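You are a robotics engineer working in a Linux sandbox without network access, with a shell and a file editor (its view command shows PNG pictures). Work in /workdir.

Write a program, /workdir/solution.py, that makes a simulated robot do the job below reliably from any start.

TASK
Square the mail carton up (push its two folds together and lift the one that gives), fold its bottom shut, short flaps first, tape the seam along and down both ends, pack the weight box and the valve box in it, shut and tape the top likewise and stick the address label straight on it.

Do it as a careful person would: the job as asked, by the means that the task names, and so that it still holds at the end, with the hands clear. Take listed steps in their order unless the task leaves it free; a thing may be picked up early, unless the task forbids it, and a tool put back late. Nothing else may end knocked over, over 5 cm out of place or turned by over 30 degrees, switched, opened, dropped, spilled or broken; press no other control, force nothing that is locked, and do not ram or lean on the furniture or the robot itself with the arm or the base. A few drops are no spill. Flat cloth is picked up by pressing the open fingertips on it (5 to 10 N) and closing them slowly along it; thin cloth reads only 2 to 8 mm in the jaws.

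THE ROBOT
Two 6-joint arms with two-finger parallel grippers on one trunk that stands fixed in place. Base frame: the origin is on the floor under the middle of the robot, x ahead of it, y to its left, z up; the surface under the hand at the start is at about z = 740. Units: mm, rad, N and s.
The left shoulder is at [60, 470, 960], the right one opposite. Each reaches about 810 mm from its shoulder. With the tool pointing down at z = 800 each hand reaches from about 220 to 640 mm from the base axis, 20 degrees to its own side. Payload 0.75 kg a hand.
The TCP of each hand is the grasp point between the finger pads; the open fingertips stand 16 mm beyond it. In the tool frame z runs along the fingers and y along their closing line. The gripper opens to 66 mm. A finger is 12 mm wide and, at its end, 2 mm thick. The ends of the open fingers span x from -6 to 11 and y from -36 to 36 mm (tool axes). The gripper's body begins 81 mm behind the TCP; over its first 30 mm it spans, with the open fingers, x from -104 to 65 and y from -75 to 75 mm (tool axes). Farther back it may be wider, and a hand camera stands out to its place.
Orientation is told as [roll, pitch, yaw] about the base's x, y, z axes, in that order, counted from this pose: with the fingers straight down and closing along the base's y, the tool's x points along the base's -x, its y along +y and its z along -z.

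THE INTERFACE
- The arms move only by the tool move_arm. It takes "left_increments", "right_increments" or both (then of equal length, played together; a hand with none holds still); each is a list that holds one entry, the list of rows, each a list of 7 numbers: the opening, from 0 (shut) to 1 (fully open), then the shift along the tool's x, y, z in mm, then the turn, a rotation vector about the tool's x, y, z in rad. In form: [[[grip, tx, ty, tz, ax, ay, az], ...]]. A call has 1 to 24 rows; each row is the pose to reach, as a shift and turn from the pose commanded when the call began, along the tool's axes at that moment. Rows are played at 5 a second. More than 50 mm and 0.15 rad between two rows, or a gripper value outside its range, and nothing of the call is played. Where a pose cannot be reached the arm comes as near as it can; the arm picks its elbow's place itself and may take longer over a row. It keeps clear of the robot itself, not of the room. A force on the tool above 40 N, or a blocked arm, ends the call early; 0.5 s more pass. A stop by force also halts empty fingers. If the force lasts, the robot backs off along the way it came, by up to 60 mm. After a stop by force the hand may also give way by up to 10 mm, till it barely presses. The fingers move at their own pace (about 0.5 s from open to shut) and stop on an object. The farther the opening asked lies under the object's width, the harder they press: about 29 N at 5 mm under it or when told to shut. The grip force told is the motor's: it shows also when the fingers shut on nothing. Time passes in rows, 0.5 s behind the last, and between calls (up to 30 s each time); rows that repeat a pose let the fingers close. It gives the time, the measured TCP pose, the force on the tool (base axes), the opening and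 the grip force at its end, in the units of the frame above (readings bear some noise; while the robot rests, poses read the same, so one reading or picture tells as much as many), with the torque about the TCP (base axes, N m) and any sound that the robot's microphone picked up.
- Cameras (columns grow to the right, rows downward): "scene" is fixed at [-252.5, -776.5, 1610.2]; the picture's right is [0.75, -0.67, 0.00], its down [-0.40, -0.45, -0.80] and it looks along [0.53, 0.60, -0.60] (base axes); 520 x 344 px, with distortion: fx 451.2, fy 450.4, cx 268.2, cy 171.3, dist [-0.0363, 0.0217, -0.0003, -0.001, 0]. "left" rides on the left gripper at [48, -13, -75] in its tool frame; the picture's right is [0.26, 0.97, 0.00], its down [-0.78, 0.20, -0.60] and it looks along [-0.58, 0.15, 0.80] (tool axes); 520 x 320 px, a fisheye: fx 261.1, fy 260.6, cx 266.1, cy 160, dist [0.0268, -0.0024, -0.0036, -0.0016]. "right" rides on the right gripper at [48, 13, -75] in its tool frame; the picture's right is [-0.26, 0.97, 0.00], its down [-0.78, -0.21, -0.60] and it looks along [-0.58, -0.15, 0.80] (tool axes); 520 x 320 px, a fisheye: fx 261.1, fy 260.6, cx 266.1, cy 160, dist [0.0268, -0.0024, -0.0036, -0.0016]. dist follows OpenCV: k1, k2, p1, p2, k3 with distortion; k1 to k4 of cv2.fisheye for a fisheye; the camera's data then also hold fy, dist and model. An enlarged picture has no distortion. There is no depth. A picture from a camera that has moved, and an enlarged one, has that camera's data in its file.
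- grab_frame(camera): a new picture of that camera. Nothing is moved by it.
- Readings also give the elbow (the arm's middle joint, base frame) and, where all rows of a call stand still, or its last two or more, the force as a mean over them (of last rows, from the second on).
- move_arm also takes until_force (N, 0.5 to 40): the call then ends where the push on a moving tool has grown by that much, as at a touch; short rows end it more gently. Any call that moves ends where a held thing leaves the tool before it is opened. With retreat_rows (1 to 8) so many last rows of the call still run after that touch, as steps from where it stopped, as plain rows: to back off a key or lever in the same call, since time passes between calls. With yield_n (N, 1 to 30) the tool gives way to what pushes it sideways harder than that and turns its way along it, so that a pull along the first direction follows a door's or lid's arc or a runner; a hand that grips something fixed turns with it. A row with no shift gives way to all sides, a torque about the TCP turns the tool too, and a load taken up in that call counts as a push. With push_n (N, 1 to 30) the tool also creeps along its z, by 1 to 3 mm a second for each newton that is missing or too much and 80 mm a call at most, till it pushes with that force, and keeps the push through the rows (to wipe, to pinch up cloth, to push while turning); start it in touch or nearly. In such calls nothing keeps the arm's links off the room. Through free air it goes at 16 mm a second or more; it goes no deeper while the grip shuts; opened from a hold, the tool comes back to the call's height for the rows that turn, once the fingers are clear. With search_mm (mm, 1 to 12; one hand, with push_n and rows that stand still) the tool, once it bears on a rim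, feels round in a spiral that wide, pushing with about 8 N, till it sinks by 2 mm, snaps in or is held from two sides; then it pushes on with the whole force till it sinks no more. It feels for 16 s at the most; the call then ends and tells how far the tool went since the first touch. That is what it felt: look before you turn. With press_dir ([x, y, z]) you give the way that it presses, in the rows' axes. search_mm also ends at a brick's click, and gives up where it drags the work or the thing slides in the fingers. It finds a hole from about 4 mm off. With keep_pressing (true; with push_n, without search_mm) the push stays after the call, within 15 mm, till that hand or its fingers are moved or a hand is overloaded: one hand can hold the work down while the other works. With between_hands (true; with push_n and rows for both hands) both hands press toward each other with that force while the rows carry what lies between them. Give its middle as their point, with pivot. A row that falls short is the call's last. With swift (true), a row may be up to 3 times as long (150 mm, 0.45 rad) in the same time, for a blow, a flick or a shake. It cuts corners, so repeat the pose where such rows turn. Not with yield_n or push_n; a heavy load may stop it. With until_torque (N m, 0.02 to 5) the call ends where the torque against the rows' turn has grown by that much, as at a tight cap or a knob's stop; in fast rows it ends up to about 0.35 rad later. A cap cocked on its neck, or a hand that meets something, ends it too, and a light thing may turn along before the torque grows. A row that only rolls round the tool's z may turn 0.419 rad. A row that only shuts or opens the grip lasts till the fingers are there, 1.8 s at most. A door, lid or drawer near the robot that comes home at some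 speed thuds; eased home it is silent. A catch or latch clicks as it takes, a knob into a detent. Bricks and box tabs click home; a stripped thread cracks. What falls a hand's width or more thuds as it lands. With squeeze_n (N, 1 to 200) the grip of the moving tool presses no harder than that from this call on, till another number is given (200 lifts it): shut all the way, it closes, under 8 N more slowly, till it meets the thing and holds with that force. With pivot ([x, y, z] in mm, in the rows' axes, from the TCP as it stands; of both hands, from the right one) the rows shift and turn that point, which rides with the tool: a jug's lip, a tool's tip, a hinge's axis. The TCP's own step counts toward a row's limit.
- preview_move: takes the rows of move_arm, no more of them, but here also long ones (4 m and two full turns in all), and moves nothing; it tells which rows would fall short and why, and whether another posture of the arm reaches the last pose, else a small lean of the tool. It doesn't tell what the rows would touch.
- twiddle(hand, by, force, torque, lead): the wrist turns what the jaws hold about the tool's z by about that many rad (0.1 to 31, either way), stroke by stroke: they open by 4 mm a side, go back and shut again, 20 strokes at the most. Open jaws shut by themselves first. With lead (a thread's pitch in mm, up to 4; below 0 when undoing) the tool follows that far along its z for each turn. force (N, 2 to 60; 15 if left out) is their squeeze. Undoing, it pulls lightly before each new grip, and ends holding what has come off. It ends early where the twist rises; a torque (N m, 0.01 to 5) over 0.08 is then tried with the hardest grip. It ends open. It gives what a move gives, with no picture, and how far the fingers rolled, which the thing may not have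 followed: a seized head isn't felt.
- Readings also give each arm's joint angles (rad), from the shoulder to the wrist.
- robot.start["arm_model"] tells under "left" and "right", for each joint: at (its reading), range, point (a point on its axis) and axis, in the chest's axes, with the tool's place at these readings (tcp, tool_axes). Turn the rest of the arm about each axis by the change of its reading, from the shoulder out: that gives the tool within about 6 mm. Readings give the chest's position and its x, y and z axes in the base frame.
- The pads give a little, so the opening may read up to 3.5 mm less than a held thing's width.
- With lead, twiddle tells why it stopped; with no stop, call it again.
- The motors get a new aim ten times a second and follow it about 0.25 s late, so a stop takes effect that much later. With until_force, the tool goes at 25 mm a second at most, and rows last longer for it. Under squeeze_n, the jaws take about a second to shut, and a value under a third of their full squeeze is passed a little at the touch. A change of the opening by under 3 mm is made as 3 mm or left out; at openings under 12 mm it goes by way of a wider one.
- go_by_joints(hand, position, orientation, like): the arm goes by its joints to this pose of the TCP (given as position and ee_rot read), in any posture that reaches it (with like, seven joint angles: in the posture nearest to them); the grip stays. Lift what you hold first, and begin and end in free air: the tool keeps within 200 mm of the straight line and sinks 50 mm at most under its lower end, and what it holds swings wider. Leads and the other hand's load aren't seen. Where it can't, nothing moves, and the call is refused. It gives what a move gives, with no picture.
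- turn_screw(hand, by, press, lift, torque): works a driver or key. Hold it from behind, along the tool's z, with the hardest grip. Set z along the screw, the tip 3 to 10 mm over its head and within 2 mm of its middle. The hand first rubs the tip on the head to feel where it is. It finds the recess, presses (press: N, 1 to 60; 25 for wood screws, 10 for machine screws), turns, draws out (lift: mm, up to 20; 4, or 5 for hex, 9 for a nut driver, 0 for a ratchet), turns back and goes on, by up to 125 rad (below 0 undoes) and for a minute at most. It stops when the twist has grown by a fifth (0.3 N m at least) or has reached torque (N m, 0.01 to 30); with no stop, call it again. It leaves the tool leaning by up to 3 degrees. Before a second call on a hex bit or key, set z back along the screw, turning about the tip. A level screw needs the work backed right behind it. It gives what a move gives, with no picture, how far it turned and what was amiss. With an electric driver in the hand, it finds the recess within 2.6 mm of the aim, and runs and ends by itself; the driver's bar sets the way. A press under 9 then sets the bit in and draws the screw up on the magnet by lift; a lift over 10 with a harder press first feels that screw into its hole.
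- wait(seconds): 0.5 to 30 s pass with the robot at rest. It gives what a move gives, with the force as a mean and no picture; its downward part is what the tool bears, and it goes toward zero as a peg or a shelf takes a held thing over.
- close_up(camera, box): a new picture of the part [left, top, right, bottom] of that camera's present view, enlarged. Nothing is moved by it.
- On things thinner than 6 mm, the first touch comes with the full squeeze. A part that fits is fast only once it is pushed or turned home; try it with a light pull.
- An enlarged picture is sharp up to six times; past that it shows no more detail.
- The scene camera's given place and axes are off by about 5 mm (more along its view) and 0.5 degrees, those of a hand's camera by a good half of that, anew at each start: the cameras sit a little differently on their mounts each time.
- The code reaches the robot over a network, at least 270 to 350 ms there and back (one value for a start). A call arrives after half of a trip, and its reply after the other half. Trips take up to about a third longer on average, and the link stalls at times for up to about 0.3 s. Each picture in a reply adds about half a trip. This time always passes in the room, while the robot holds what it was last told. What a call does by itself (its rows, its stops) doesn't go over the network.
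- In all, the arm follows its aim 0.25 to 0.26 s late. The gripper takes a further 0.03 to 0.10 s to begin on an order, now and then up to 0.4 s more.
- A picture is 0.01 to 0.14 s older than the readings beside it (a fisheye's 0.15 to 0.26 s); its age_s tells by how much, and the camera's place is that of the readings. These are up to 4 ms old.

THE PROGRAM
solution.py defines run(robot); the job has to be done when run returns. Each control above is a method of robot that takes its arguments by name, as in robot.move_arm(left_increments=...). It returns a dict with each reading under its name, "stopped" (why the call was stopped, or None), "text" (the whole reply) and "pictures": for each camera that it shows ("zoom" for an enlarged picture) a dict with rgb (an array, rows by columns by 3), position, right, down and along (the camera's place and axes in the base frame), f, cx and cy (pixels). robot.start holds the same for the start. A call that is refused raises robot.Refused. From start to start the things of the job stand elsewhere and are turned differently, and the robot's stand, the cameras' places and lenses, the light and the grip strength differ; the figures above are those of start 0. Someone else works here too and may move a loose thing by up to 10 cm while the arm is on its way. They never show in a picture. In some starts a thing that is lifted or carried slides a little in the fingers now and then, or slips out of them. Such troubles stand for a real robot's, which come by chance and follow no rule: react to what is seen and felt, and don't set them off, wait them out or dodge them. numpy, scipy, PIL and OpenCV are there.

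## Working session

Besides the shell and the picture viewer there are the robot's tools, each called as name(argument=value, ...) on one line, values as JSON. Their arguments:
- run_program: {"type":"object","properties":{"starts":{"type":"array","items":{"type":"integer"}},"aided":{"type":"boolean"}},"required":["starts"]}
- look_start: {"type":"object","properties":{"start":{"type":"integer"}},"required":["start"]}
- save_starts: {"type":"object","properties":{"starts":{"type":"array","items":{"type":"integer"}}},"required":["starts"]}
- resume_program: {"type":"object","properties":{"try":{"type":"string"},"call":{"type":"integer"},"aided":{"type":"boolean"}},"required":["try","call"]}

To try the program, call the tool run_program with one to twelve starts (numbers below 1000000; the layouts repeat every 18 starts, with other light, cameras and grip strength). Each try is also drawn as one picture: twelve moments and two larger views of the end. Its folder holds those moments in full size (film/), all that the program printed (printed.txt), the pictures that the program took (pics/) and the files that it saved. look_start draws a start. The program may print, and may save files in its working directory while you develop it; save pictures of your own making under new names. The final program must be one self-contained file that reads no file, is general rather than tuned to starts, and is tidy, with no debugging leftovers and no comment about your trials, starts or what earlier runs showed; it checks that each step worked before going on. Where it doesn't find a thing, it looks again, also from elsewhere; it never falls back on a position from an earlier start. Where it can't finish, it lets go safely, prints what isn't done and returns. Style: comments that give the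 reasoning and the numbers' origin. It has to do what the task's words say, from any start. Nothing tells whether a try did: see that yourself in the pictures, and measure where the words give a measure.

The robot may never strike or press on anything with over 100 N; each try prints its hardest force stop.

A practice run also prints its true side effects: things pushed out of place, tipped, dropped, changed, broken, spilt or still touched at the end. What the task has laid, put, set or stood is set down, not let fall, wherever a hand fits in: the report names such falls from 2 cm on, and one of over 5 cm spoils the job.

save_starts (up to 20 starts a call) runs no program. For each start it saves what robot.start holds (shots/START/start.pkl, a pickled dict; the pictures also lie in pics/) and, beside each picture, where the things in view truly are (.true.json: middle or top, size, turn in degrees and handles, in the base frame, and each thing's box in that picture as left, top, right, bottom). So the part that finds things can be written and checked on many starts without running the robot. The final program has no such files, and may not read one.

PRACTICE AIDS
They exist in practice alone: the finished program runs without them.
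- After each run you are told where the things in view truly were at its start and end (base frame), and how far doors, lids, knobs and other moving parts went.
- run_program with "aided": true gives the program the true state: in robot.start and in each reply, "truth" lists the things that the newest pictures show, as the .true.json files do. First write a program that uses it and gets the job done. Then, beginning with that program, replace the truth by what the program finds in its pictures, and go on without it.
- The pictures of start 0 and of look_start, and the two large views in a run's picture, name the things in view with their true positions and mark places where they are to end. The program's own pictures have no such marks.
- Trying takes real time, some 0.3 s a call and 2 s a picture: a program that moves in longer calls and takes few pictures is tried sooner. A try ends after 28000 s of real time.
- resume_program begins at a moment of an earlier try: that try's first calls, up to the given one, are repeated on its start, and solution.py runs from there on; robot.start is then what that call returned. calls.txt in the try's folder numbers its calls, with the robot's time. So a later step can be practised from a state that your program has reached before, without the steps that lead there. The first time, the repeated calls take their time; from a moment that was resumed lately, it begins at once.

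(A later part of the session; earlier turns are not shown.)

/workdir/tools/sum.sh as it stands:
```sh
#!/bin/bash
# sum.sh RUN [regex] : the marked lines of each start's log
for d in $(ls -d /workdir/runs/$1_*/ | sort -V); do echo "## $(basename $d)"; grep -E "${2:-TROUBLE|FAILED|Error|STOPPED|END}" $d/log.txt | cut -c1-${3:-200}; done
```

run_program(starts=[1,2,4,6,9,10,13], aided=true)

```text
start 1: the program ran to its end; ended at 1341 s after 572 calls; force stops 0; side effects: none; picture: runs/077_start1/film.png
truly, at the start (base frame, mm): mail carton middle [390.0, -115.0, 742.0], turned -90.0 degrees; weight box middle [392.0, 224.0, 758.0], turned 154.0 degrees; mail carton inside top [345.0, -115.0, 828.0], turned -90.0 degrees; valve box middle [342.0, 80.0, 760.0], turned 106.0 degrees; address label middle [515.0, 130.0, 815.0], turned -90.0 degrees; mail carton left bottom flap middle [300.0, -80.0, 749.0], turned to 0.0 degrees (shut 90.0, open 0.0); mail carton left wall middle [390.0, -80.0, 749.0], turned to 2.0 degrees (shut 90.0, open 0.0); mail carton front bottom flap middle [296.0, -115.0, 742.0], turned to 0.0 degrees (shut 90.0, open 0.0); mail carton left top flap middle [480.0, -80.0, 749.0], turned to 0.0 degrees (shut 90.0, open 0.0); mail carton front top flap middle [484.0, -115.0, 742.0], turned to 0.0 degrees (shut 90.0, open 0.0); mail carton back bottom flap middle [296.0, -285.0, 752.0], turned to 0.0 degrees (shut 90.0, open 0.0); mail carton back wall middle [390.0, -285.0, 752.0], turned to 178.0 degrees (shut 90.0, open 0.0); mail carton back top flap middle [484.0, -285.0, 752.0], turned to 0.0 degrees (shut 90.0, open 0.0); label feeder middle [541.0, 130.0, 777.0], turned -90.0 degrees
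truly, at the end (base frame, mm): mail carton middle [497.0, -162.0, 792.0], turned -62.0 degrees; address label middle [383.0, -221.0, 845.0], turned -153.0 degrees; red tape gun middle [370.0, -555.0, 769.0], turned 8.0 degrees; mail carton right top flap middle [458.0, -271.0, 837.0], turned to 93.2 degrees (shut 90.0, open 0.0); mail carton right wall middle [478.0, -309.0, 792.0], turned to 90.8 degrees (shut 90.0, open 0.0); mail carton back top flap middle [381.0, -222.0, 843.0], turned to 90.3 degrees (shut 90.0, open 0.0); mail carton back wall middle [343.0, -242.0, 792.0], turned to 89.2 degrees (shut 90.0, open 0.0); mail carton front top flap middle [459.0, -182.0, 843.0], turned to 90.4 degrees (shut 90.0, open 0.0)
truly, parts that move: mail carton left bottom flap turns from 90 (shut) to 0 (open) degrees: 0 at the start, 0 to 147 on the way, 89.7 at the end; mail carton left wall turns from 90 (shut) to 0 (open) degrees: 2 at the start, 2 to 133.8 on the way, 90.8 at the end; mail carton front bottom flap turns from 90 (shut) to 0 (open) degrees: 0 at the start, 0 to 90.4 on the way, 90 at the end; mail carton left top flap turns from 90 (shut) to 0 (open) degrees: 0 at the start, 0 to 147 on the way, 91.4 at the end; mail carton front top flap turns from 90 (shut) to 0 (open) degrees: 0 at the start, -42.3 to 90.4 on the way, 90.4 at the end; mail carton back bottom flap turns from 90 (shut) to 0 (open) degrees: 0 at the start, 0 to 90.4 on the way, 90 at the end; mail carton back wall turns from 90 (shut) to 0 (open) degrees: 178 at the start, 46.2 to 178 on the way, 89.2 at the end; mail carton back top flap turns from 90 (shut) to 0 (open) degrees: 0 at the start, -44.3 to 90.4 on the way, 90.3 at the end

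start 2: the program ran to its end; ended at 1371 s after 574 calls; force stops 0; side effects: none; picture: runs/077_start2/film.png
truly, at the start (base frame, mm): mail carton middle [390.0, -115.0, 742.0], turned -90.0 degrees; weight box middle [400.0, 64.0, 758.0], turned 26.0 degrees; mail carton inside top [345.0, -115.0, 828.0], turned -90.0 degrees; valve box middle [287.0, 93.0, 760.0], turned -92.0 degrees; address label middle [515.0, 130.0, 815.0], turned -90.0 degrees; mail carton left bottom flap middle [300.0, -80.0, 749.0], turned to 0.0 degrees (shut 90.0, open 0.0); mail carton front bottom flap middle [296.0, -115.0, 742.0], turned to 0.0 degrees (shut 90.0, open 0.0); label feeder middle [541.0, 130.0, 777.0], turned -90.0 degrees; mail carton left wall middle [390.0, -80.0, 749.0], turned to 2.0 degrees (shut 90.0, open 0.0); mail carton back bottom flap middle [296.0, -285.0, 752.0], turned to 0.0 degrees (shut 90.0, open 0.0); mail carton left top flap middle [480.0, -80.0, 749.0], turned to 0.0 degrees (shut 90.0, open 0.0); mail carton back wall middle [390.0, -285.0, 752.0], turned to 178.0 degrees (shut 90.0, open 0.0); mail carton right bottom flap middle [300.0, -320.0, 745.0], turned to -0.0 degrees (shut 90.0, open 0.0); mail carton front top flap middle [484.0, -115.0, 742.0], turned to 0.0 degrees (shut 90.0, open 0.0); mail carton right wall middle [390.0, -320.0, 745.0], turned to 2.0 degrees (shut 90.0, open 0.0); mail carton back top flap middle [484.0, -285.0, 752.0], turned to 0.0 degrees (shut 90.0, open 0.0)
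truly, at the end (base frame, mm): mail carton middle [488.0, -151.0, 792.0], turned -61.0 degrees; address label middle [452.0, -174.0, 845.0], turned -153.0 degrees; red tape gun middle [373.0, -555.0, 769.0], turned 9.0 degrees; mail carton right top flap middle [450.0, -263.0, 837.0], turned to 93.0 degrees (shut 90.0, open 0.0); mail carton right wall middle [472.0, -301.0, 792.0], turned to 88.9 degrees (shut 90.0, open 0.0); mail carton back top flap middle [376.0, -216.0, 843.0], turned to 90.3 degrees (shut 90.0, open 0.0); mail carton back wall middle [338.0, -237.0, 792.0], turned to 91.1 degrees (shut 90.0, open 0.0)
truly, parts that move: mail carton left bottom flap turns from 90 (shut) to 0 (open) degrees: 0 at the start, 0 to 147.1 on the way, 89.7 at the end; mail carton front bottom flap turns from 90 (shut) to 0 (open) degrees: 0 at the start, 0 to 90.4 on the way, 90 at the end; mail carton left wall turns from 90 (shut) to 0 (open) degrees: 2 at the start, 2 to 133.7 on the way, 88.9 at the end; mail carton back bottom flap turns from 90 (shut) to 0 (open) degrees: 0 at the start, 0 to 90.4 on the way, 90 at the end; mail carton left top flap turns from 90 (shut) to 0 (open) degrees: 0 at the start, 0 to 146.7 on the way, 91.1 at the end; mail carton back wall turns from 90 (shut) to 0 (open) degrees: 178 at the start, 46.3 to 178 on the way, 91.1 at the end; mail carton right bottom flap turns from 90 (shut) to 0 (open) degrees: -0 at the start, -0 to 152.7 on the way, 89.7 at the end; mail carton front top flap turns from 90 (shut) to 0 (open) degrees: 0 at the start, -41.7 to 90.4 on the way, 90.3 at the end

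start 4: the program ran to its end; ended at 1670 s after 717 calls; force stops 0; side effects: none; picture: runs/077_start4/film.png
truly, at the start (base frame, mm): weight box middle [406.0, 116.0, 758.0], turned 19.0 degrees; mail carton inside top [445.0, -65.0, 828.0], turned -90.0 degrees; valve box middle [373.0, 236.0, 760.0], turned -99.0 degrees; address label middle [615.0, 180.0, 815.0], turned -90.0 degrees; mail carton front bottom flap middle [396.0, -65.0, 742.0], turned to 0.0 degrees (shut 90.0, open 0.0); mail carton left bottom flap middle [400.0, -30.0, 749.0], turned to 0.0 degrees (shut 90.0, open 0.0); mail carton back bottom flap middle [396.0, -235.0, 752.0], turned to 0.0 degrees (shut 90.0, open 0.0); mail carton right bottom flap middle [400.0, -270.0, 745.0], turned to -0.0 degrees (shut 90.0, open 0.0); mail carton left wall middle [490.0, -30.0, 749.0], turned to 2.0 degrees (shut 90.0, open 0.0); mail carton back wall middle [490.0, -235.0, 752.0], turned to 178.0 degrees (shut 90.0, open 0.0); mail carton right wall middle [490.0, -270.0, 745.0], turned to 2.0 degrees (shut 90.0, open 0.0); mail carton left top flap middle [580.0, -30.0, 749.0], turned to 0.0 degrees (shut 90.0, open 0.0); mail carton front top flap middle [584.0, -65.0, 742.0], turned to 0.0 degrees (shut 90.0, open 0.0)
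truly, at the end (base frame, mm): mail carton middle [492.0, -152.0, 792.0], turned -61.0 degrees; address label middle [375.0, -217.0, 845.0], turned -151.0 degrees; red tape gun middle [472.0, -507.0, 769.0], turned 9.0 degrees; mail carton right top flap middle [454.0, -264.0, 837.0], turned to 92.3 degrees (shut 90.0, open 0.0); mail carton right wall middle [476.0, -302.0, 792.0], turned to 88.9 degrees (shut 90.0, open 0.0); mail carton back top flap middle [380.0, -217.0, 843.0], turned to 90.3 degrees (shut 90.0, open 0.0); mail carton back wall middle [342.0, -238.0, 792.0], turned to 91.1 degrees (shut 90.0, open 0.0)
truly, parts that move: mail carton front bottom flap turns from 90 (shut) to 0 (open) degrees: 0 at the start, 0 to 90.4 on the way, 90 at the end; mail carton left bottom flap turns from 90 (shut) to 0 (open) degrees: 0 at the start, 0 to 147.2 on the way, 89.7 at the end; mail carton back bottom flap turns from 90 (shut) to 0 (open) degrees: 0 at the start, 0 to 90.4 on the way, 90 at the end; mail carton right bottom flap turns from 90 (shut) to 0 (open) degrees: -0 at the start, -0 to 153.4 on the way, 89.8 at the end; mail carton left wall turns from 90 (shut) to 0 (open) degrees: 2 at the start, 2 to 132.8 on the way, 88.9 at the end; mail carton back wall turns from 90 (shut) to 0 (open) degrees: 178 at the start, 47.2 to 178 on the way, 91.1 at the end; mail carton right wall turns from 90 (shut) to 0 (open) degrees: 2 at the start, 2 to 132.8 on the way, 88.9 at the end; mail carton left top flap turns from 90 (shut) to 0 (open) degrees: 0 at the start, 0 to 147.3 on the way, 90.8 at the end
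Trouble: the tape did not take all along.
Trouble: the weight box has moved.

start 6: the program ran to its end; ended at 1690 s after 735 calls; force stops 0; side effects: none; picture: runs/077_start6/film.png
truly, at the start (base frame, mm): mail carton middle [390.0, -215.0, 742.0], turned -90.0 degrees; weight box middle [355.0, 58.0, 758.0], turned 87.0 degrees; mail carton inside top [345.0, -215.0, 828.0], turned -90.0 degrees; valve box middle [280.0, 20.0, 760.0], turned -86.0 degrees; address label middle [515.0, 30.0, 815.0], turned -90.0 degrees; label feeder middle [541.0, 30.0, 777.0], turned -90.0 degrees; mail carton left wall middle [390.0, -180.0, 749.0], turned to 2.0 degrees (shut 90.0, open 0.0); mail carton left bottom flap middle [300.0, -180.0, 749.0], turned to 0.0 degrees (shut 90.0, open 0.0); mail carton back wall middle [390.0, -385.0, 752.0], turned to 178.0 degrees (shut 90.0, open 0.0); mail carton left top flap middle [480.0, -180.0, 749.0], turned to 0.0 degrees (shut 90.0, open 0.0); mail carton back bottom flap middle [296.0, -385.0, 752.0], turned to 0.0 degrees (shut 90.0, open 0.0); mail carton front bottom flap middle [296.0, -215.0, 742.0], turned to 0.0 degrees (shut 90.0, open 0.0); mail carton right wall middle [390.0, -420.0, 745.0], turned to 2.0 degrees (shut 90.0, open 0.0); mail carton right bottom flap middle [300.0, -420.0, 745.0], turned to -0.0 degrees (shut 90.0, open 0.0); mail carton back top flap middle [484.0, -385.0, 752.0], turned to 0.0 degrees (shut 90.0, open 0.0); mail carton front top flap middle [484.0, -215.0, 742.0], turned to 0.0 degrees (shut 90.0, open 0.0)
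truly, at the end (base frame, mm): mail carton middle [496.0, -159.0, 792.0], turned -63.0 degrees; address label middle [457.0, -179.0, 845.0], turned -153.0 degrees; red tape gun middle [374.0, -658.0, 769.0], turned 9.0 degrees; mail carton right top flap middle [454.0, -271.0, 837.0], turned to 92.8 degrees (shut 90.0, open 0.0); mail carton right wall middle [474.0, -309.0, 792.0], turned to 88.6 degrees (shut 90.0, open 0.0); mail carton back top flap middle [381.0, -222.0, 843.0], turned to 90.3 degrees (shut 90.0, open 0.0); mail carton back wall middle [342.0, -241.0, 792.0], turned to 91.4 degrees (shut 90.0, open 0.0)
truly, parts that move: mail carton left wall turns from 90 (shut) to 0 (open) degrees: 2 at the start, 2 to 135 on the way, 88.6 at the end; mail carton left bottom flap turns from 90 (shut) to 0 (open) degrees: 0 at the start, 0 to 147.1 on the way, 89.7 at the end; mail carton back wall turns from 90 (shut) to 0 (open) degrees: 178 at the start, 45 to 178 on the way, 91.4 at the end; mail carton left top flap turns from 90 (shut) to 0 (open) degrees: 0 at the start, 0 to 147.3 on the way, 90.8 at the end; mail carton back bottom flap turns from 90 (shut) to 0 (open) degrees: 0 at the start, -1.3 to 90.4 on the way, 90 at the end; mail carton front bottom flap turns from 90 (shut) to 0 (open) degrees: 0 at the start, -1.3 to 90.4 on the way, 90 at the end; mail carton right wall turns from 90 (shut) to 0 (open) degrees: 2 at the start, 2 to 135 on the way, 88.6 at the end; mail carton right bottom flap turns from 90 (shut) to 0 (open) degrees: -0 at the start, -0.1 to 152.9 on the way, 89.7 at the end
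Trouble: the fold did not give.
Trouble: the tape did not take all along.

start 9: the program ran to its end; ended at 1541 s after 650 calls; force stops 0; side effects: none; picture: runs/077_start9/film.png
truly, at the start (base frame, mm): mail carton middle [372.0, -240.0, 742.0], turned -91.0 degrees; weight box middle [263.0, 119.0, 758.0], turned -79.0 degrees; mail carton inside top [327.0, -240.0, 828.0], turned -91.0 degrees; valve box middle [293.0, -25.0, 760.0], turned 91.0 degrees; address label middle [487.0, 9.0, 815.0], turned -58.0 degrees; mail carton back top flap middle [464.0, -411.0, 752.0], turned to 0.0 degrees (shut 90.0, open 0.0); mail carton back wall middle [370.0, -410.0, 752.0], turned to 178.0 degrees (shut 90.0, open 0.0); mail carton front top flap middle [466.0, -241.0, 742.0], turned to 0.0 degrees (shut 90.0, open 0.0); mail carton left top flap middle [462.0, -206.0, 749.0], turned to 0.0 degrees (shut 90.0, open 0.0); label feeder middle [509.0, 23.0, 777.0], turned -58.0 degrees; mail carton left wall middle [372.0, -205.0, 749.0], turned to 2.0 degrees (shut 90.0, open 0.0); mail carton back bottom flap middle [276.0, -409.0, 752.0], turned to 0.0 degrees (shut 90.0, open 0.0); leaflet middle [726.0, -311.0, 873.0], turned -107.0 degrees; mail carton front bottom flap middle [278.0, -239.0, 742.0], turned to 0.0 degrees (shut 90.0, open 0.0); mail carton left bottom flap middle [282.0, -204.0, 749.0], turned to 0.0 degrees (shut 90.0, open 0.0); red tape gun middle [463.0, -683.0, 769.0], turned 19.0 degrees
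truly, at the end (base frame, mm): mail carton middle [488.0, -164.0, 792.0], turned -63.0 degrees; address label middle [371.0, -220.0, 845.0], turned -153.0 degrees; red tape gun middle [472.0, -685.0, 769.0], turned 18.0 degrees; mail carton right top flap middle [446.0, -275.0, 837.0], turned to 93.5 degrees (shut 90.0, open 0.0); mail carton right wall middle [466.0, -313.0, 792.0], turned to 89.3 degrees (shut 90.0, open 0.0); mail carton back top flap middle [373.0, -225.0, 843.0], turned to 90.4 degrees (shut 90.0, open 0.0); mail carton back wall middle [334.0, -244.0, 792.0], turned to 90.7 degrees (shut 90.0, open 0.0); mail carton front top flap middle [450.0, -184.0, 843.0], turned to 90.3 degrees (shut 90.0, open 0.0)
truly, parts that move: mail carton back top flap turns from 90 (shut) to 0 (open) degrees: 0 at the start, -44 to 90.5 on the way, 90.4 at the end; mail carton back wall turns from 90 (shut) to 0 (open) degrees: 178 at the start, 45.5 to 178 on the way, 90.7 at the end; mail carton front top flap turns from 90 (shut) to 0 (open) degrees: 0 at the start, -40.3 to 90.4 on the way, 90.3 at the end; mail carton left top flap turns from 90 (shut) to 0 (open) degrees: 0 at the start, 0 to 147 on the way, 91.6 at the end; mail carton left wall turns from 90 (shut) to 0 (open) degrees: 2 at the start, 2 to 134.5 on the way, 89.3 at the end; mail carton back bottom flap turns from 90 (shut) to 0 (open) degrees: 0 at the start, 0 to 90.5 on the way, 90 at the end; mail carton front bottom flap turns from 90 (shut) to 0 (open) degrees: 0 at the start, 0 to 90.5 on the way, 90 at the end; mail carton left bottom flap turns from 90 (shut) to 0 (open) degrees: 0 at the start, 0 to 147.6 on the way, 89.7 at the end
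Trouble: the carton did not slide along.

start 10: the program ran to its end; ended at 1603 s after 662 calls; force stops 0; side effects: mo label is still touched; picture: runs/077_start10/film.png
truly, at the start (base frame, mm): weight box middle [363.0, 66.0, 758.0], turned 84.0 degrees; mail carton inside top [392.0, -174.0, 828.0], turned -112.0 degrees; valve box middle [259.0, -11.0, 760.0], turned -98.0 degrees; address label middle [487.0, 87.0, 815.0], turned -77.0 degrees; label feeder middle [512.0, 92.0, 777.0], turned -77.0 degrees; mail carton left bottom flap middle [364.0, -124.0, 749.0], turned to 0.0 degrees (shut 90.0, open 0.0); mail carton back wall middle [369.0, -348.0, 752.0], turned to 178.0 degrees (shut 90.0, open 0.0); mail carton back bottom flap middle [282.0, -312.0, 752.0], turned to 0.0 degrees (shut 90.0, open 0.0); mail carton right wall middle [355.0, -380.0, 745.0], turned to 2.0 degrees (shut 90.0, open 0.0); mail carton back top flap middle [455.0, -383.0, 752.0], turned to 0.0 degrees (shut 90.0, open 0.0); mail carton left wall middle [447.0, -158.0, 749.0], turned to 2.0 degrees (shut 90.0, open 0.0); mail carton front bottom flap middle [347.0, -155.0, 742.0], turned to 0.0 degrees (shut 90.0, open 0.0); mail carton right bottom flap middle [272.0, -346.0, 745.0], turned to -0.0 degrees (shut 90.0, open 0.0); mail carton front top flap middle [520.0, -226.0, 742.0], turned to 0.0 degrees (shut 90.0, open 0.0); mail carton right top flap middle [438.0, -414.0, 745.0], turned to -0.0 degrees (shut 90.0, open 0.0); mail carton left top flap middle [530.0, -192.0, 749.0], turned to 0.0 degrees (shut 90.0, open 0.0)
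truly, at the end (base frame, mm): mail carton middle [496.0, -154.0, 792.0], turned -63.0 degrees; address label middle [322.0, 416.0, 992.0], turned -176.0 degrees; red tape gun middle [427.0, -605.0, 769.0], turned 22.0 degrees; mail carton right top flap middle [454.0, -266.0, 837.0], turned to 92.8 degrees (shut 90.0, open 0.0); mail carton right wall middle [474.0, -304.0, 792.0], turned to 88.0 degrees (shut 90.0, open 0.0); mail carton back top flap middle [382.0, -218.0, 843.0], turned to 90.3 degrees (shut 90.0, open 0.0); mail carton back wall middle [343.0, -237.0, 792.0], turned to 92.0 degrees (shut 90.0, open 0.0); mail carton right bottom flap middle [454.0, -266.0, 745.0], turned to 89.7 degrees (shut 90.0, open 0.0)
truly, parts that move: mail carton left bottom flap turns from 90 (shut) to 0 (open) degrees: 0 at the start, 0 to 147 on the way, 89.7 at the end; mail carton back wall turns from 90 (shut) to 0 (open) degrees: 178 at the start, 45 to 178 on the way, 92 at the end; mail carton back bottom flap turns from 90 (shut) to 0 (open) degrees: 0 at the start, 0 to 90.4 on the way, 90 at the end; mail carton right wall turns from 90 (shut) to 0 (open) degrees: 2 at the start, 2 to 135 on the way, 88 at the end; mail carton back top flap turns from 90 (shut) to 0 (open) degrees: 0 at the start, -45.5 to 90.4 on the way, 90.3 at the end; mail carton left wall turns from 90 (shut) to 0 (open) degrees: 2 at the start, 2 to 135 on the way, 88 at the end; mail carton front bottom flap turns from 90 (shut) to 0 (open) degrees: 0 at the start, 0 to 90.3 on the way, 90 at the end; mail carton right bottom flap turns from 90 (shut) to 0 (open) degrees: -0 at the start, -0.1 to 153 on the way, 89.7 at the end
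Trouble: the carton did not slide along.
Trouble: the valve box has moved.
Trouble: an arm fell short.
Trouble: it found no way there; nothing moved.
Trouble: it found no way there; nothing moved.
Trouble: it found no way there; nothing moved.
Trouble: it found no way there; nothing moved.
Trouble: it found no way there; nothing moved.

start 13: the program ran to its end; ended at 1837 s after 746 calls; force stops 1, the hardest at 40 N; side effects: mo label is still touched; picture: runs/077_start13/film.png
truly, at the start (base frame, mm): mail carton middle [414.0, 18.0, 742.0], turned -109.0 degrees; weight box middle [336.0, 238.0, 758.0], turned -97.0 degrees; mail carton inside top [372.0, 32.0, 828.0], turned -109.0 degrees; valve box middle [222.0, 144.0, 760.0], turned -97.0 degrees; address label middle [439.0, 237.0, 815.0], turned -67.0 degrees; mail carton back wall middle [360.0, -143.0, 752.0], turned to 178.0 degrees (shut 90.0, open 0.0); mail carton back bottom flap middle [271.0, -113.0, 752.0], turned to 0.0 degrees (shut 90.0, open 0.0); mail carton front bottom flap middle [325.0, 48.0, 742.0], turned to 0.0 degrees (shut 90.0, open 0.0); mail carton left wall middle [425.0, 52.0, 749.0], turned to 2.0 degrees (shut 90.0, open 0.0); mail carton left bottom flap middle [340.0, 80.0, 749.0], turned to 0.0 degrees (shut 90.0, open 0.0); mail carton back top flap middle [449.0, -173.0, 752.0], turned to 0.0 degrees (shut 90.0, open 0.0); label feeder middle [463.0, 247.0, 777.0], turned -67.0 degrees; mail carton front top flap middle [503.0, -12.0, 742.0], turned to 0.0 degrees (shut 90.0, open 0.0); mail carton left top flap middle [510.0, 23.0, 749.0], turned to 0.0 degrees (shut 90.0, open 0.0); red tape gun middle [337.0, -403.0, 769.0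], turned 17.0 degrees; leaflet middle [750.0, -130.0, 873.0], turned -91.0 degrees
truly, at the end (base frame, mm): mail carton middle [482.0, -171.0, 792.0], turned -64.0 degrees; address label middle [315.0, 426.0, 998.0], turned -176.0 degrees; red tape gun middle [365.0, -461.0, 769.0], turned 15.0 degrees; label feeder middle [463.0, 247.0, 777.0], turned -67.0 degrees; mail carton right top flap middle [438.0, -280.0, 837.0], turned to 93.2 degrees (shut 90.0, open 0.0); mail carton right wall middle [457.0, -319.0, 792.0], turned to 89.7 degrees (shut 90.0, open 0.0); mail carton back top flap middle [365.0, -228.0, 843.0], turned to 90.4 degrees (shut 90.0, open 0.0); mail carton back wall middle [326.0, -247.0, 792.0], turned to 90.3 degrees (shut 90.0, open 0.0); mail carton front top flap middle [443.0, -190.0, 843.0], turned to 90.5 degrees (shut 90.0, open 0.0)
truly, parts that move: mail carton back wall turns from 90 (shut) to 0 (open) degrees: 178 at the start, 45 to 178 on the way, 90.3 at the end; mail carton back bottom flap turns from 90 (shut) to 0 (open) degrees: 0 at the start, 0 to 90.6 on the way, 90 at the end; mail carton front bottom flap turns from 90 (shut) to 0 (open) degrees: 0 at the start, 0 to 90.6 on the way, 90 at the end; mail carton left wall turns from 90 (shut) to 0 (open) degrees: 2 at the start, 2 to 135 on the way, 89.7 at the end; mail carton left bottom flap turns from 90 (shut) to 0 (open) degrees: 0 at the start, 0 to 147.2 on the way, 89.7 at the end; mail carton back top flap turns from 90 (shut) to 0 (open) degrees: 0 at the start, -43 to 90.5 on the way, 90.4 at the end; mail carton front top flap turns from 90 (shut) to 0 (open) degrees: 0 at the start, -38.6 to 90.5 on the way, 90.5 at the end; mail carton left top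 flap turns from 90 (shut) to 0 (open) degrees: 0 at the start, 0 to 147.1 on the way, 93.2 at the end
Trouble: an arm was stopped on its way.
Trouble: the tape did not take all along.
Trouble: it found no way there; nothing moved.
Trouble: it found no way there; nothing moved.
Trouble: it found no way there; nothing moved.
Trouble: it found no way there; nothing moved.
Trouble: it found no way there; nothing moved.
```

```bash
cd /workdir; tools/sum.sh 077 'TROUBLE|STOPPED|FAILED|Error|@ tape|@ label' 200 | sed -E "s/, 'check:-[0-9]+'//; s/'//g; s/ F\[[^]]*\]//g; s/\| [KC].*//"
```

```text
## 077_start1
@ tape lies True
@ tape lies True
@ label held [5.5 1.6 2.1] skew 5.729577951308233
@ label [ 377.5 -220.2  116.9] n 220 true [383.0, -221.0, 845.0] -153.0 carton -62.0
## 077_start2
@ tape lies True
@ tape lies True
@ label held [-6.3 -0.2  1.7] skew -5.729577951308233
@ label [ 455.2 -175.6  116.3] n 232 true [452.0, -174.0, 845.0] -153.0 carton -61.0
## 077_start4
@ tape lies False
@ TROUBLE the tape did not take all along [seal:414]
@ tape lies True
@ TROUBLE the weight box has moved [pack:144, carry:107, take_box:65, close_in:48, glance:-28]
@ tape lies True
@ label held [ 5.4  0.2 -3.3] skew 5.729577951308233
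@ label [ 374.1 -217.   119.1] n 311 true [375.0, -217.0, 845.0] -151.0 carton -61.0
## 077_start6
@ TROUBLE the fold did not give [square_up:268]
@ tape lies False
@ TROUBLE the tape did not take all along [seal:414]
@ tape lies True
@ tape lies True
@ label held [-5.1 -1.3 -1.4] skew -5.729577951308233
@ label [ 456.2 -181.1  117.8] n 239 true [457.0, -179.0, 845.0] -153.0 carton -63.0
## 077_start9
@ TROUBLE the carton did not slide along [lay_out:248]
@ tape lies True
@ tape lies True
@ label held [-28.1  -3.9  -0.2] skew -28.64788975654116
@ label [ 376.7 -214.3  117.5] n 249 true [371.0, -220.0, 845.0] -153.0 carton -63.0
## 077_start10
@ TROUBLE the carton did not slide along [lay_out:248]
@ tape lies True
@ TROUBLE the valve box has moved [pack:147, take_box:65, close_in:48, glance:-28]
@ TROUBLE an arm fell short [pack:147, take_box:65, close_in:43, approach:-186, travel:-195, swing:-1205, arrive:-1184]
@ tape lies True
@ TROUBLE it found no way there; nothing moved [stick_label:481, approach:-186, travel:-195, swing:-1209, flip:-1199, call:-1449, _answer:-1463]
@ TROUBLE it found no way there; nothing moved [stick_label:481, approach:-186, travel:-195, swing:-1209, flip:-1199, call:-1449, _answer:-1463]
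@ TROUBLE it found no way there; nothing moved [stick_label:481, approach:-186, travel:-195, swing:-1209, flip:-1199, call:-1449, _answer:-1463]
@ TROUBLE it found no way there; nothing moved [stick_label:481, approach:-186, travel:-195, swing:-1209, flip:-1199, call:-1449, _answer:-1463]
@ TROUBLE it found no way there; nothing moved [stick_label:481, approach:-186, travel:-195, swing:-1209, flip:-1199, call:-1449, _answer:-1463]
===== FAILED     return self._answer()
## 077_start13
130 336 square_up:265/follow:30 l[384 43 757] e[0 0 0] g40.1 r[461 -320 852] e[0 0 0] g66.0 STOPPED stopped in row 4 (left hand): the force on the tool passed its limit at 40 N (the
@ TROUBLE an arm was stopped on its way [square_up:265, follow:30, move:-1223, play:-1258, go_on:-1252]
@ tape lies False
@ TROUBLE the tape did not take all along [seal:414]
@ tape lies True
@ tape lies True
@ TROUBLE it found no way there; nothing moved [stick_label:481, approach:-186, travel:-195, swing:-1209, flip:-1199, call:-1449, _answer:-1463]
@ TROUBLE it found no way there; nothing moved [stick_label:481, approach:-186, travel:-195, swing:-1209, flip:-1199, call:-1449, _answer:-1463]
@ TROUBLE it found no way there; nothing moved [stick_label:481, approach:-186, travel:-195, swing:-1209, flip:-1199, call:-1449, _answer:-1463]
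@ TROUBLE it found no way there; nothing moved [stick_label:481, approach:-186, travel:-195, swing:-1209, flip:-1199, call:-1449, _answer:-1463]
@ TROUBLE it found no way there; nothing moved [stick_label:481, approach:-186, travel:-195, swing:-1209, flip:-1199, call:-1449, _answer:-1463]
===== FAILED     return self._answer()
```

```bash
cd /workdir; ls; wc -l src/*.py; cat src/1_core.py
```

```text
cal
cal.pkl
exp.py
lib0.py
lib1.py
pics
runs
shots
solution.py
src
start0
steps.py
t.py
tools
   356 src/1_core.py
   300 src/2_see.py
   141 src/3_things.py
   384 src/4_paths.py
   152 src/5_plan.py
   184 src/6_look.py
   575 src/7_job.py
    82 src/dev.py
     1 src/exp.py
    51 src/hook.py
  2226 total
"""Squares up, packs, tapes and labels the mail carton with two soft arms.

Units are mm, rad, N and s, in the base frame, unless a name or comment says degrees.
The file has four parts: the arms, the vision, the shapes of the things, and the job.
"""
from collections import namedtuple
from contextlib import suppress
from functools import lru_cache, partial
from itertools import product

import cv2
import numpy as np
from scipy.ndimage import map_coordinates
from scipy.spatial import cKDTree
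from scipy.spatial.transform import Rotation

TABLE = 740.0
SIDE = {'left': 1, 'right': -1}
ZERO = np.zeros(3)
UP = np.array([0.0, 0.0, 1.0])


class Trouble(Exception):
    """A step did not go as planned."""


def check(ok, what):
    if not ok:
        raise Trouble(what)


def vec(*v):
    return np.array(v, float)


def unit(v):
    return v / np.linalg.norm(v, axis=-1, keepdims=True)


def shortest(angle):
    """The least turn that does the same to a thing that is alike both ways round."""
    return (angle + np.pi / 2) % np.pi - np.pi / 2


def rx(a):
    c, s = np.cos(a), np.sin(a)
    return np.array([[1, 0, 0], [0, c, -s], [0, s, c]])


def ry(a):
    c, s = np.cos(a), np.sin(a)
    return np.array([[c, 0, s], [0, 1, 0], [-s, 0, c]])


def rz(a):
    c, s = np.cos(a), np.sin(a)
    return np.array([[c, -s, 0], [s, c, 0], [0, 0, 1]])


def turn(v):
    return Rotation.from_rotvec(v).as_matrix()


def turn_of(R):
    return Rotation.from_matrix(R).as_rotvec()


# ---------------------------------------------------------------------------- the arms

DOWN = np.diag([-1.0, 1.0, -1.0])     # tool axes with the fingers down, closing along y
TIP = vec(0, 0, 16)                   # the fingertips' middle in the tool frame
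# Links and ranges are those of robot.start["arm_model"].
UPPER, CRANK = np.hypot(60, 300), np.arctan2(60, 300)
FOREARM, HAND = 300, 200
LOW = vec(-3.054, -1.815, 0.035, -3.054, -1.833, -3.054)
HIGH = vec(3.054, 1.222, 3.107, 3.054, 2.199, 3.054)
FLANGE = ry(np.pi / 2)
STIFF = vec(140, 225, 225, 100, 135, 30)   # N m/rad, measured by pressing on the table

# Where a hand is to be: TCP, tool axes, opening (None keeps it) and the force it is to exert.
Aim = namedtuple('Aim', 'p R grip push', defaults=(None, ZERO))


class Arm:
    """Kinematics and state of one arm.

    The few degrees by which the hand lies off its reading behave like a constant offset in each
    joint. `cal` holds those six offsets, the shoulder's shift, and the turn and shift of the hand
    camera on its mount; `SPREAD` is how far off each may be expected to be.
    """
    SPREAD = np.r_[[0.04] * 6, [5] * 3, [0.006] * 3, [3] * 3]

    def __init__(self, name):
        self.name, self.side = name, SIDE[name]
        self.shoulder = vec(60, 470 * self.side, 960)
        self.signs = vec(-self.side, 1, 1, -self.side, 1, -self.side)      # the left arm's readings are mirrored
        self.cal = np.zeros(15)
        self.bias = np.zeros(6)       # what is left of the joints' lag, learnt in free air
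        self.grip = 1.0
        self.tip = TIP                # the point of the hand that pushes

    def chain(self, q):
        """Nominal TCP and tool axes, and each joint's axis and a point on it."""
        waist = rz(q[0])
        fore = waist @ ry(q[1] + q[2] - np.pi / 2)
        rolled = fore @ rx(q[3])
        R = rolled @ ry(q[4]) @ rx(q[5]) @ FLANGE
        elbow = self.shoulder + waist @ ry(q[1]) @ vec(60, 0, 300)
        wrist = elbow + FOREARM * fore[:, 0]
        axes = np.array([UP, waist[:, 1], waist[:, 1], fore[:, 0], rolled[:, 1], R[:, 2]])
        points = np.array([self.shoulder, self.shoulder, elbow, wrist, wrist, wrist])
        return wrist + HAND * R[:, 2], R, axes, points

    def solve(self, p, R, near=None):
        """Nominal joints for a pose: the wrist posture nearest to `near`, else the less twisted."""
        w = p - HAND * R[:, 2] - self.shoulder
        d = np.linalg.norm(w)
        if not 40 < d < UPPER + FOREARM - 0.01:
            return None
        q1 = np.arctan2(w[1], w[0])
        q2 = np.arccos(w[2] / d) - np.arccos((UPPER**2 + d * d - FOREARM**2) / (2 * UPPER * d)) - CRANK
        q3 = np.pi - np.arccos((UPPER**2 + FOREARM**2 - d * d) / (2 * UPPER * FOREARM)) + CRANK
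        M = (rz(q1) @ ry(q2 + q3 - np.pi / 2)).T @ R @ FLANGE.T
        bend = np.arccos(np.clip(M[0, 0], -1, 1))
        if near is not None and bend < 0.06:      # straight wrist: the forearm keeps its roll
            M = rx(-near[3]) @ M
            q5 = np.arctan2(-M[2, 0], M[0, 0])
            M = ry(-q5) @ M
            return vec(q1, q2, q3, near[3], q5, np.arctan2(M[2, 1], M[1, 1]))
        both = [vec(q1, q2, q3, np.arctan2(s * M[1, 0], -s * M[2, 0]), s * bend,
                    np.arctan2(s * M[0, 1], s * M[0, 2])) for s in (1, -1)]
        if near is None:
            return min(both, key=lambda q: abs(q[3]) + 0.3 * abs(q[5]) + 9 * (margin(q) < 0.1))
        return min(both, key=lambda q: np.abs(q - near)[3:].sum())

    def pose(self, q):
        """True TCP and tool axes at the joint readings q."""
        p, R = self.chain(q + self.cal[:6])[:2]
        return p + self.cal[6:9], R

    def joints(self, aim, near=None):
        """Joint readings at which the hand truly is at the aim."""
        q = self.solve(aim.p - self.cal[6:9], aim.R, None if near is None else near + self.cal[:6])
        return None if q is None else q - self.cal[:6]

    def place(self, view):
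        """True place and axes of the hand camera when it took the view."""
        p, R = self.pose(view.q)
        return p + R @ (view.origin + self.cal[12:]), R @ turn(self.cal[9:12]) @ view.axes

    def give(self, q, push):
        """How far the soft joints must be told past q for the hand's tip to exert `push`."""
        p, R, axes, points = self.chain(q)
        return np.einsum('ij,ij->i', axes, np.cross(p + R @ self.tip - points, push)) / 1000 / STIFF

    def lag(self, q, sense):
        """Where the joints come to rest off their command, given the sense each last moved in.

        Friction holds a joint back and the links' weight sags shoulder and elbow; the numbers
        (kg, and mrad per N m) are fitted to commands against readings in free air.
        """
        _, R, axes, points = self.chain(q)
        hand = points[3] + 90 * R[:, 2] - 15 * R[:, 0]
        masses = ((0.8, hand), (0.6, points[3]), (0.9, points[2]))
        shoulder, elbow = (axes[j] @ np.cross(sum(m * (c - points[j]) for m, c in masses), UP) * 9.81e-3
                           for j in (1, 2))
        friction = vec(3.4, 8 + 1.4 * abs(shoulder), 8, 4.3, 4, 4.8)
        return -(sense * friction + vec(0, 2.45 * shoulder, 1.15 * elbow, 0, 0, 0)) / 1000

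    def read(self, reply):
        name = self.name
        self.told = (np.array(reply[name + '_position']),
                     Rotation.from_euler('xyz', reply[name + '_ee_rot']).as_matrix() @ DOWN)
        q = np.delete(reply[name + '_joint angles'], 2) * self.signs      # the third of the seven is fixed
        fine = self.solve(*self.told, q)                      # the pose has more digits
        self.now = fine if fine is not None and np.abs(fine - q).max() < 0.02 else q
        self.gap = reply[name + '_finger_gap']

    def restart(self, sense=np.zeros(6)):
        """Takes the arm as it stands for its aim. After a stop the robot does the same."""
        self.q, self.sense, self.push, self.bias = self.now.copy(), sense, ZERO, np.zeros(6)
        self.sent = self.chain(self.q - self.lag(self.q, sense))[:2]

    @property
    def aim(self):
        return Aim(*self.pose(self.q), self.grip, self.push)

    @property
    def p(self):
        return self.pose(self.now)[0]

    @property
    def R(self):
        return self.pose(self.now)[1]

    def point(self, point=TIP):
        """Where a point of the hand is."""
        return self.p + self.R @ point


def margin(q):
    """How far the joints are from the ends of their ranges."""
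    return -1.0 if q is None else np.minimum(q - LOW, HIGH - q).min()


class Rig:
    """Moves both arms to true poses in the base frame."""

    def __init__(self, robot):
        self.robot = robot
        self.arms = {name: Arm(name) for name in SIDE}
        self.left, self.right = self.arms.values()
        self.trail = {}           # hand: the rows that it has played since a point to go back to
        self.take(robot.start)
        for arm in self.arms.values():
            arm.restart()
            arm.sent = (arm.sent[0], DOWN)

    def take(self, reply):
        if 'left_position' in reply:
            for arm in self.arms.values():
                arm.read(reply)
        return reply

    def wait(self, seconds):
        self.take(self.robot.wait(seconds=seconds))

    def play(self, tracks, **options):
        """Plays, for each hand, a list of (joints, opening, push); the lists are equally long."""
        arms = [self.arms[name] for name in tracks]
        last = [(a.q + a.give(a.q, a.push), a.sense, a.sent) for a in arms]
        rows = []
        for points in zip(*tracks.values()):
            goal = []
            for a, (q, _, push), (before, sense, _) in zip(arms, points, last):
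                q = q + a.give(q, push)
                sense = np.clip(sense + (q - before) / 0.002, -1, 1)
                goal.append((q, sense, a.chain(q - a.lag(q, sense) - a.bias)[:2]))
            legs = [(*old[2], new[2][0] - old[2][0], turn_of(old[2][1].T @ new[2][1]))
                    for old, new in zip(last, goal)]
            n = 1 + int(max(max(np.linalg.norm(d) / 49, np.linalg.norm(w) / 0.147) for _, _, d, w in legs))
            rows += [[((p + d * i / n, R @ turn(w * i / n)), new[1], *point)
                      for (p, R, d, w), new, point in zip(legs, goal, points)] for i in range(1, n + 1)]
            last = goal
        for first in range(0, len(rows), 24):
            part = rows[first:first + 24]
            for k, a in enumerate(arms):
                p0, R0 = a.sent
                options[a.name + '_increments'] = [[
                    np.r_[grip, R0.T @ (p - p0), turn_of(R0.T @ R)].tolist()
                    for (p, R), _, _, grip, _ in (row[k] for row in part)]]
            reply = self.take(self.robot.move_arm(**options))
            if reply['stopped']:
                gaps = [sum(np.abs(r[2] - a.now).max() for a, r in zip(arms, row)) for row in part]
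                part = part[:np.argmin(gaps) + 1]
            for k, a in enumerate(arms):
                a.sent, a.sense, a.q, a.grip, a.push = part[-1][k]
                self.trail.get(a.name, []).extend(row[k][2:] for row in part)
            self.go_on(reply)

    def go_on(self, reply):
        if reply['stopped']:
            for arm in self.arms.values():
                arm.restart()
            raise Trouble('an arm was stopped on its way')

    def mark(self, *names):
        self.trail = {name: [(self.arms[name].q, self.arms[name].grip, self.arms[name].push)] for name in names}

    def retrace(self):
        """Goes back to the mark the way it came, which is known to be clear."""
        trail, self.trail = self.trail, {}
        if trail:
            rows = max(map(len, trail.values()))
            self.play({name: (track + track[-1:] * (rows - len(track)))[::-1] for name, track in trail.items()})

    def move(self, paths, step=20, twist=0.12, hold=0, **options):
        """Moves in straight lines through lists of aims, at most `step` mm and `twist` rad a row."""
        paths = {name: [path] if isinstance(path, Aim) else path for name, path in paths.items()}
        here = {name: self.arms[name].aim for name in paths}
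        tracks = {name: [(self.arms[name].q,)] for name in paths}
        for aims in zip(*paths.values()):
            legs = {name: (here[name], aim if aim.grip is not None else aim._replace(grip=here[name].grip),
                           turn_of(here[name].R.T @ aim.R)) for name, aim in zip(paths, aims)}
            n = int(np.ceil(max(max(np.linalg.norm(b.p - a.p) / step, np.linalg.norm(w) / twist,
                                    np.linalg.norm(b.push - a.push) / 4, 1) for a, b, w in legs.values())))
            for name, (a, b, w) in legs.items():
                for t in np.arange(1, n + 1) / n:
                    before = tracks[name][-1][0]
                    q = self.arms[name].joints(Aim(a.p + (b.p - a.p) * t, a.R @ turn(w * t)), before)
                    check(margin(q) > 0.02 and np.abs(q - before).max() < 1, 'a place is out of reach')
                    tracks[name].append((q, b.grip, a.push + (b.push - a.push) * t))
                here[name] = b
        self.play({name: track[1:] + track[-1:] * hold for name, track in tracks.items()}, **options)

    def swing(self, name, way, grip):
        """Goes joint by joint, through free air, along a list of joint readings."""
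        def rows(start, goal):
            n = 1 + int(np.abs((goal - start) / (0.07, 0.07, 0.07, 0.12, 0.12, 0.14)).max())
            return [(q, grip, ZERO) for q in np.linspace(start, goal, n + 1)[1:]]

        track = []
        for start, goal in zip([self.arms[name].q, *way], way):
            if start[4] * goal[4] < 0:    # rows are poses, and the robot stalls on those with a straight wrist
                before, after = (start + (goal - start) * (start[4] - np.clip(q[4], -0.25, 0.25)) / (start - goal)[4]
                                 for q in (start, goal))
                self.play({name: track + rows(start, before)})
                self.flip(name, after)
                track, start = [], after
            track += rows(start, goal)
        self.play({name: track})
        self.arrive(name)

    def flip(self, name, q):
        """A short way by the joints, which may lead through a straight wrist."""
        arm = self.arms[name]
        p, R = arm.chain(q)[:2]
        reply = self.take(self.robot.go_by_joints(
            hand=name, position=p.tolist(), orientation=Rotation.from_matrix(R @ DOWN).as_euler('xyz').tolist(),
            like=np.insert(q * arm.signs, 2, 0).tolist()))
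        self.go_on(reply)
        arm.q, arm.sent, arm.bias = q, (p, R), np.zeros(6)

    def arrive(self, *names):
        """Near its own body the robot falls short without a word and counts on from there."""
        for name in names:
            arm = self.arms[name]
            aim, q = arm.aim, arm.q
            if np.linalg.norm(arm.p - aim.p) > 14 or np.linalg.norm(turn_of(arm.R.T @ aim.R)) > 0.06:
                arm.restart(arm.sense)
                check(np.abs(q - arm.q).max() < 0.3, 'an arm fell short')
                self.play({name: [(arm.q + (q - arm.q) * t, arm.grip, ZERO) for t in (.25, .5, .75, 1)]})
                check(np.linalg.norm(arm.p - aim.p) < 14, 'an arm fell short')

    def settle(self, *names, within=1.5):
        """Works off what the hands stand off their aims. Only in free air: a touch would be learnt."""
        self.arrive(*names)
        for _ in range(4):
            tracks = {}
            for name in names:
                arm = self.arms[name]
                aim = arm.aim
                if max(np.linalg.norm(arm.p - aim.p), 80 * np.linalg.norm(turn_of(arm.R.T @ aim.R))) < within:
                    continue
                error = arm.q - arm.now
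                off = np.abs(error) > 0.0012 * within
                # A joint that has to turn back first crosses its friction band, which lag() adds.
                gain = np.where(np.sign(error) * arm.sense > 0.5, 0.9, 0.4)
                arm.bias = np.where(off, np.clip(arm.bias - gain * error, -0.025, 0.025), arm.bias)
                arm.sense = np.where(off, np.sign(error), arm.sense)
                tracks[name] = [(arm.q, arm.grip, arm.push)]
            if not tracks:
                return
            self.play(tracks)
```

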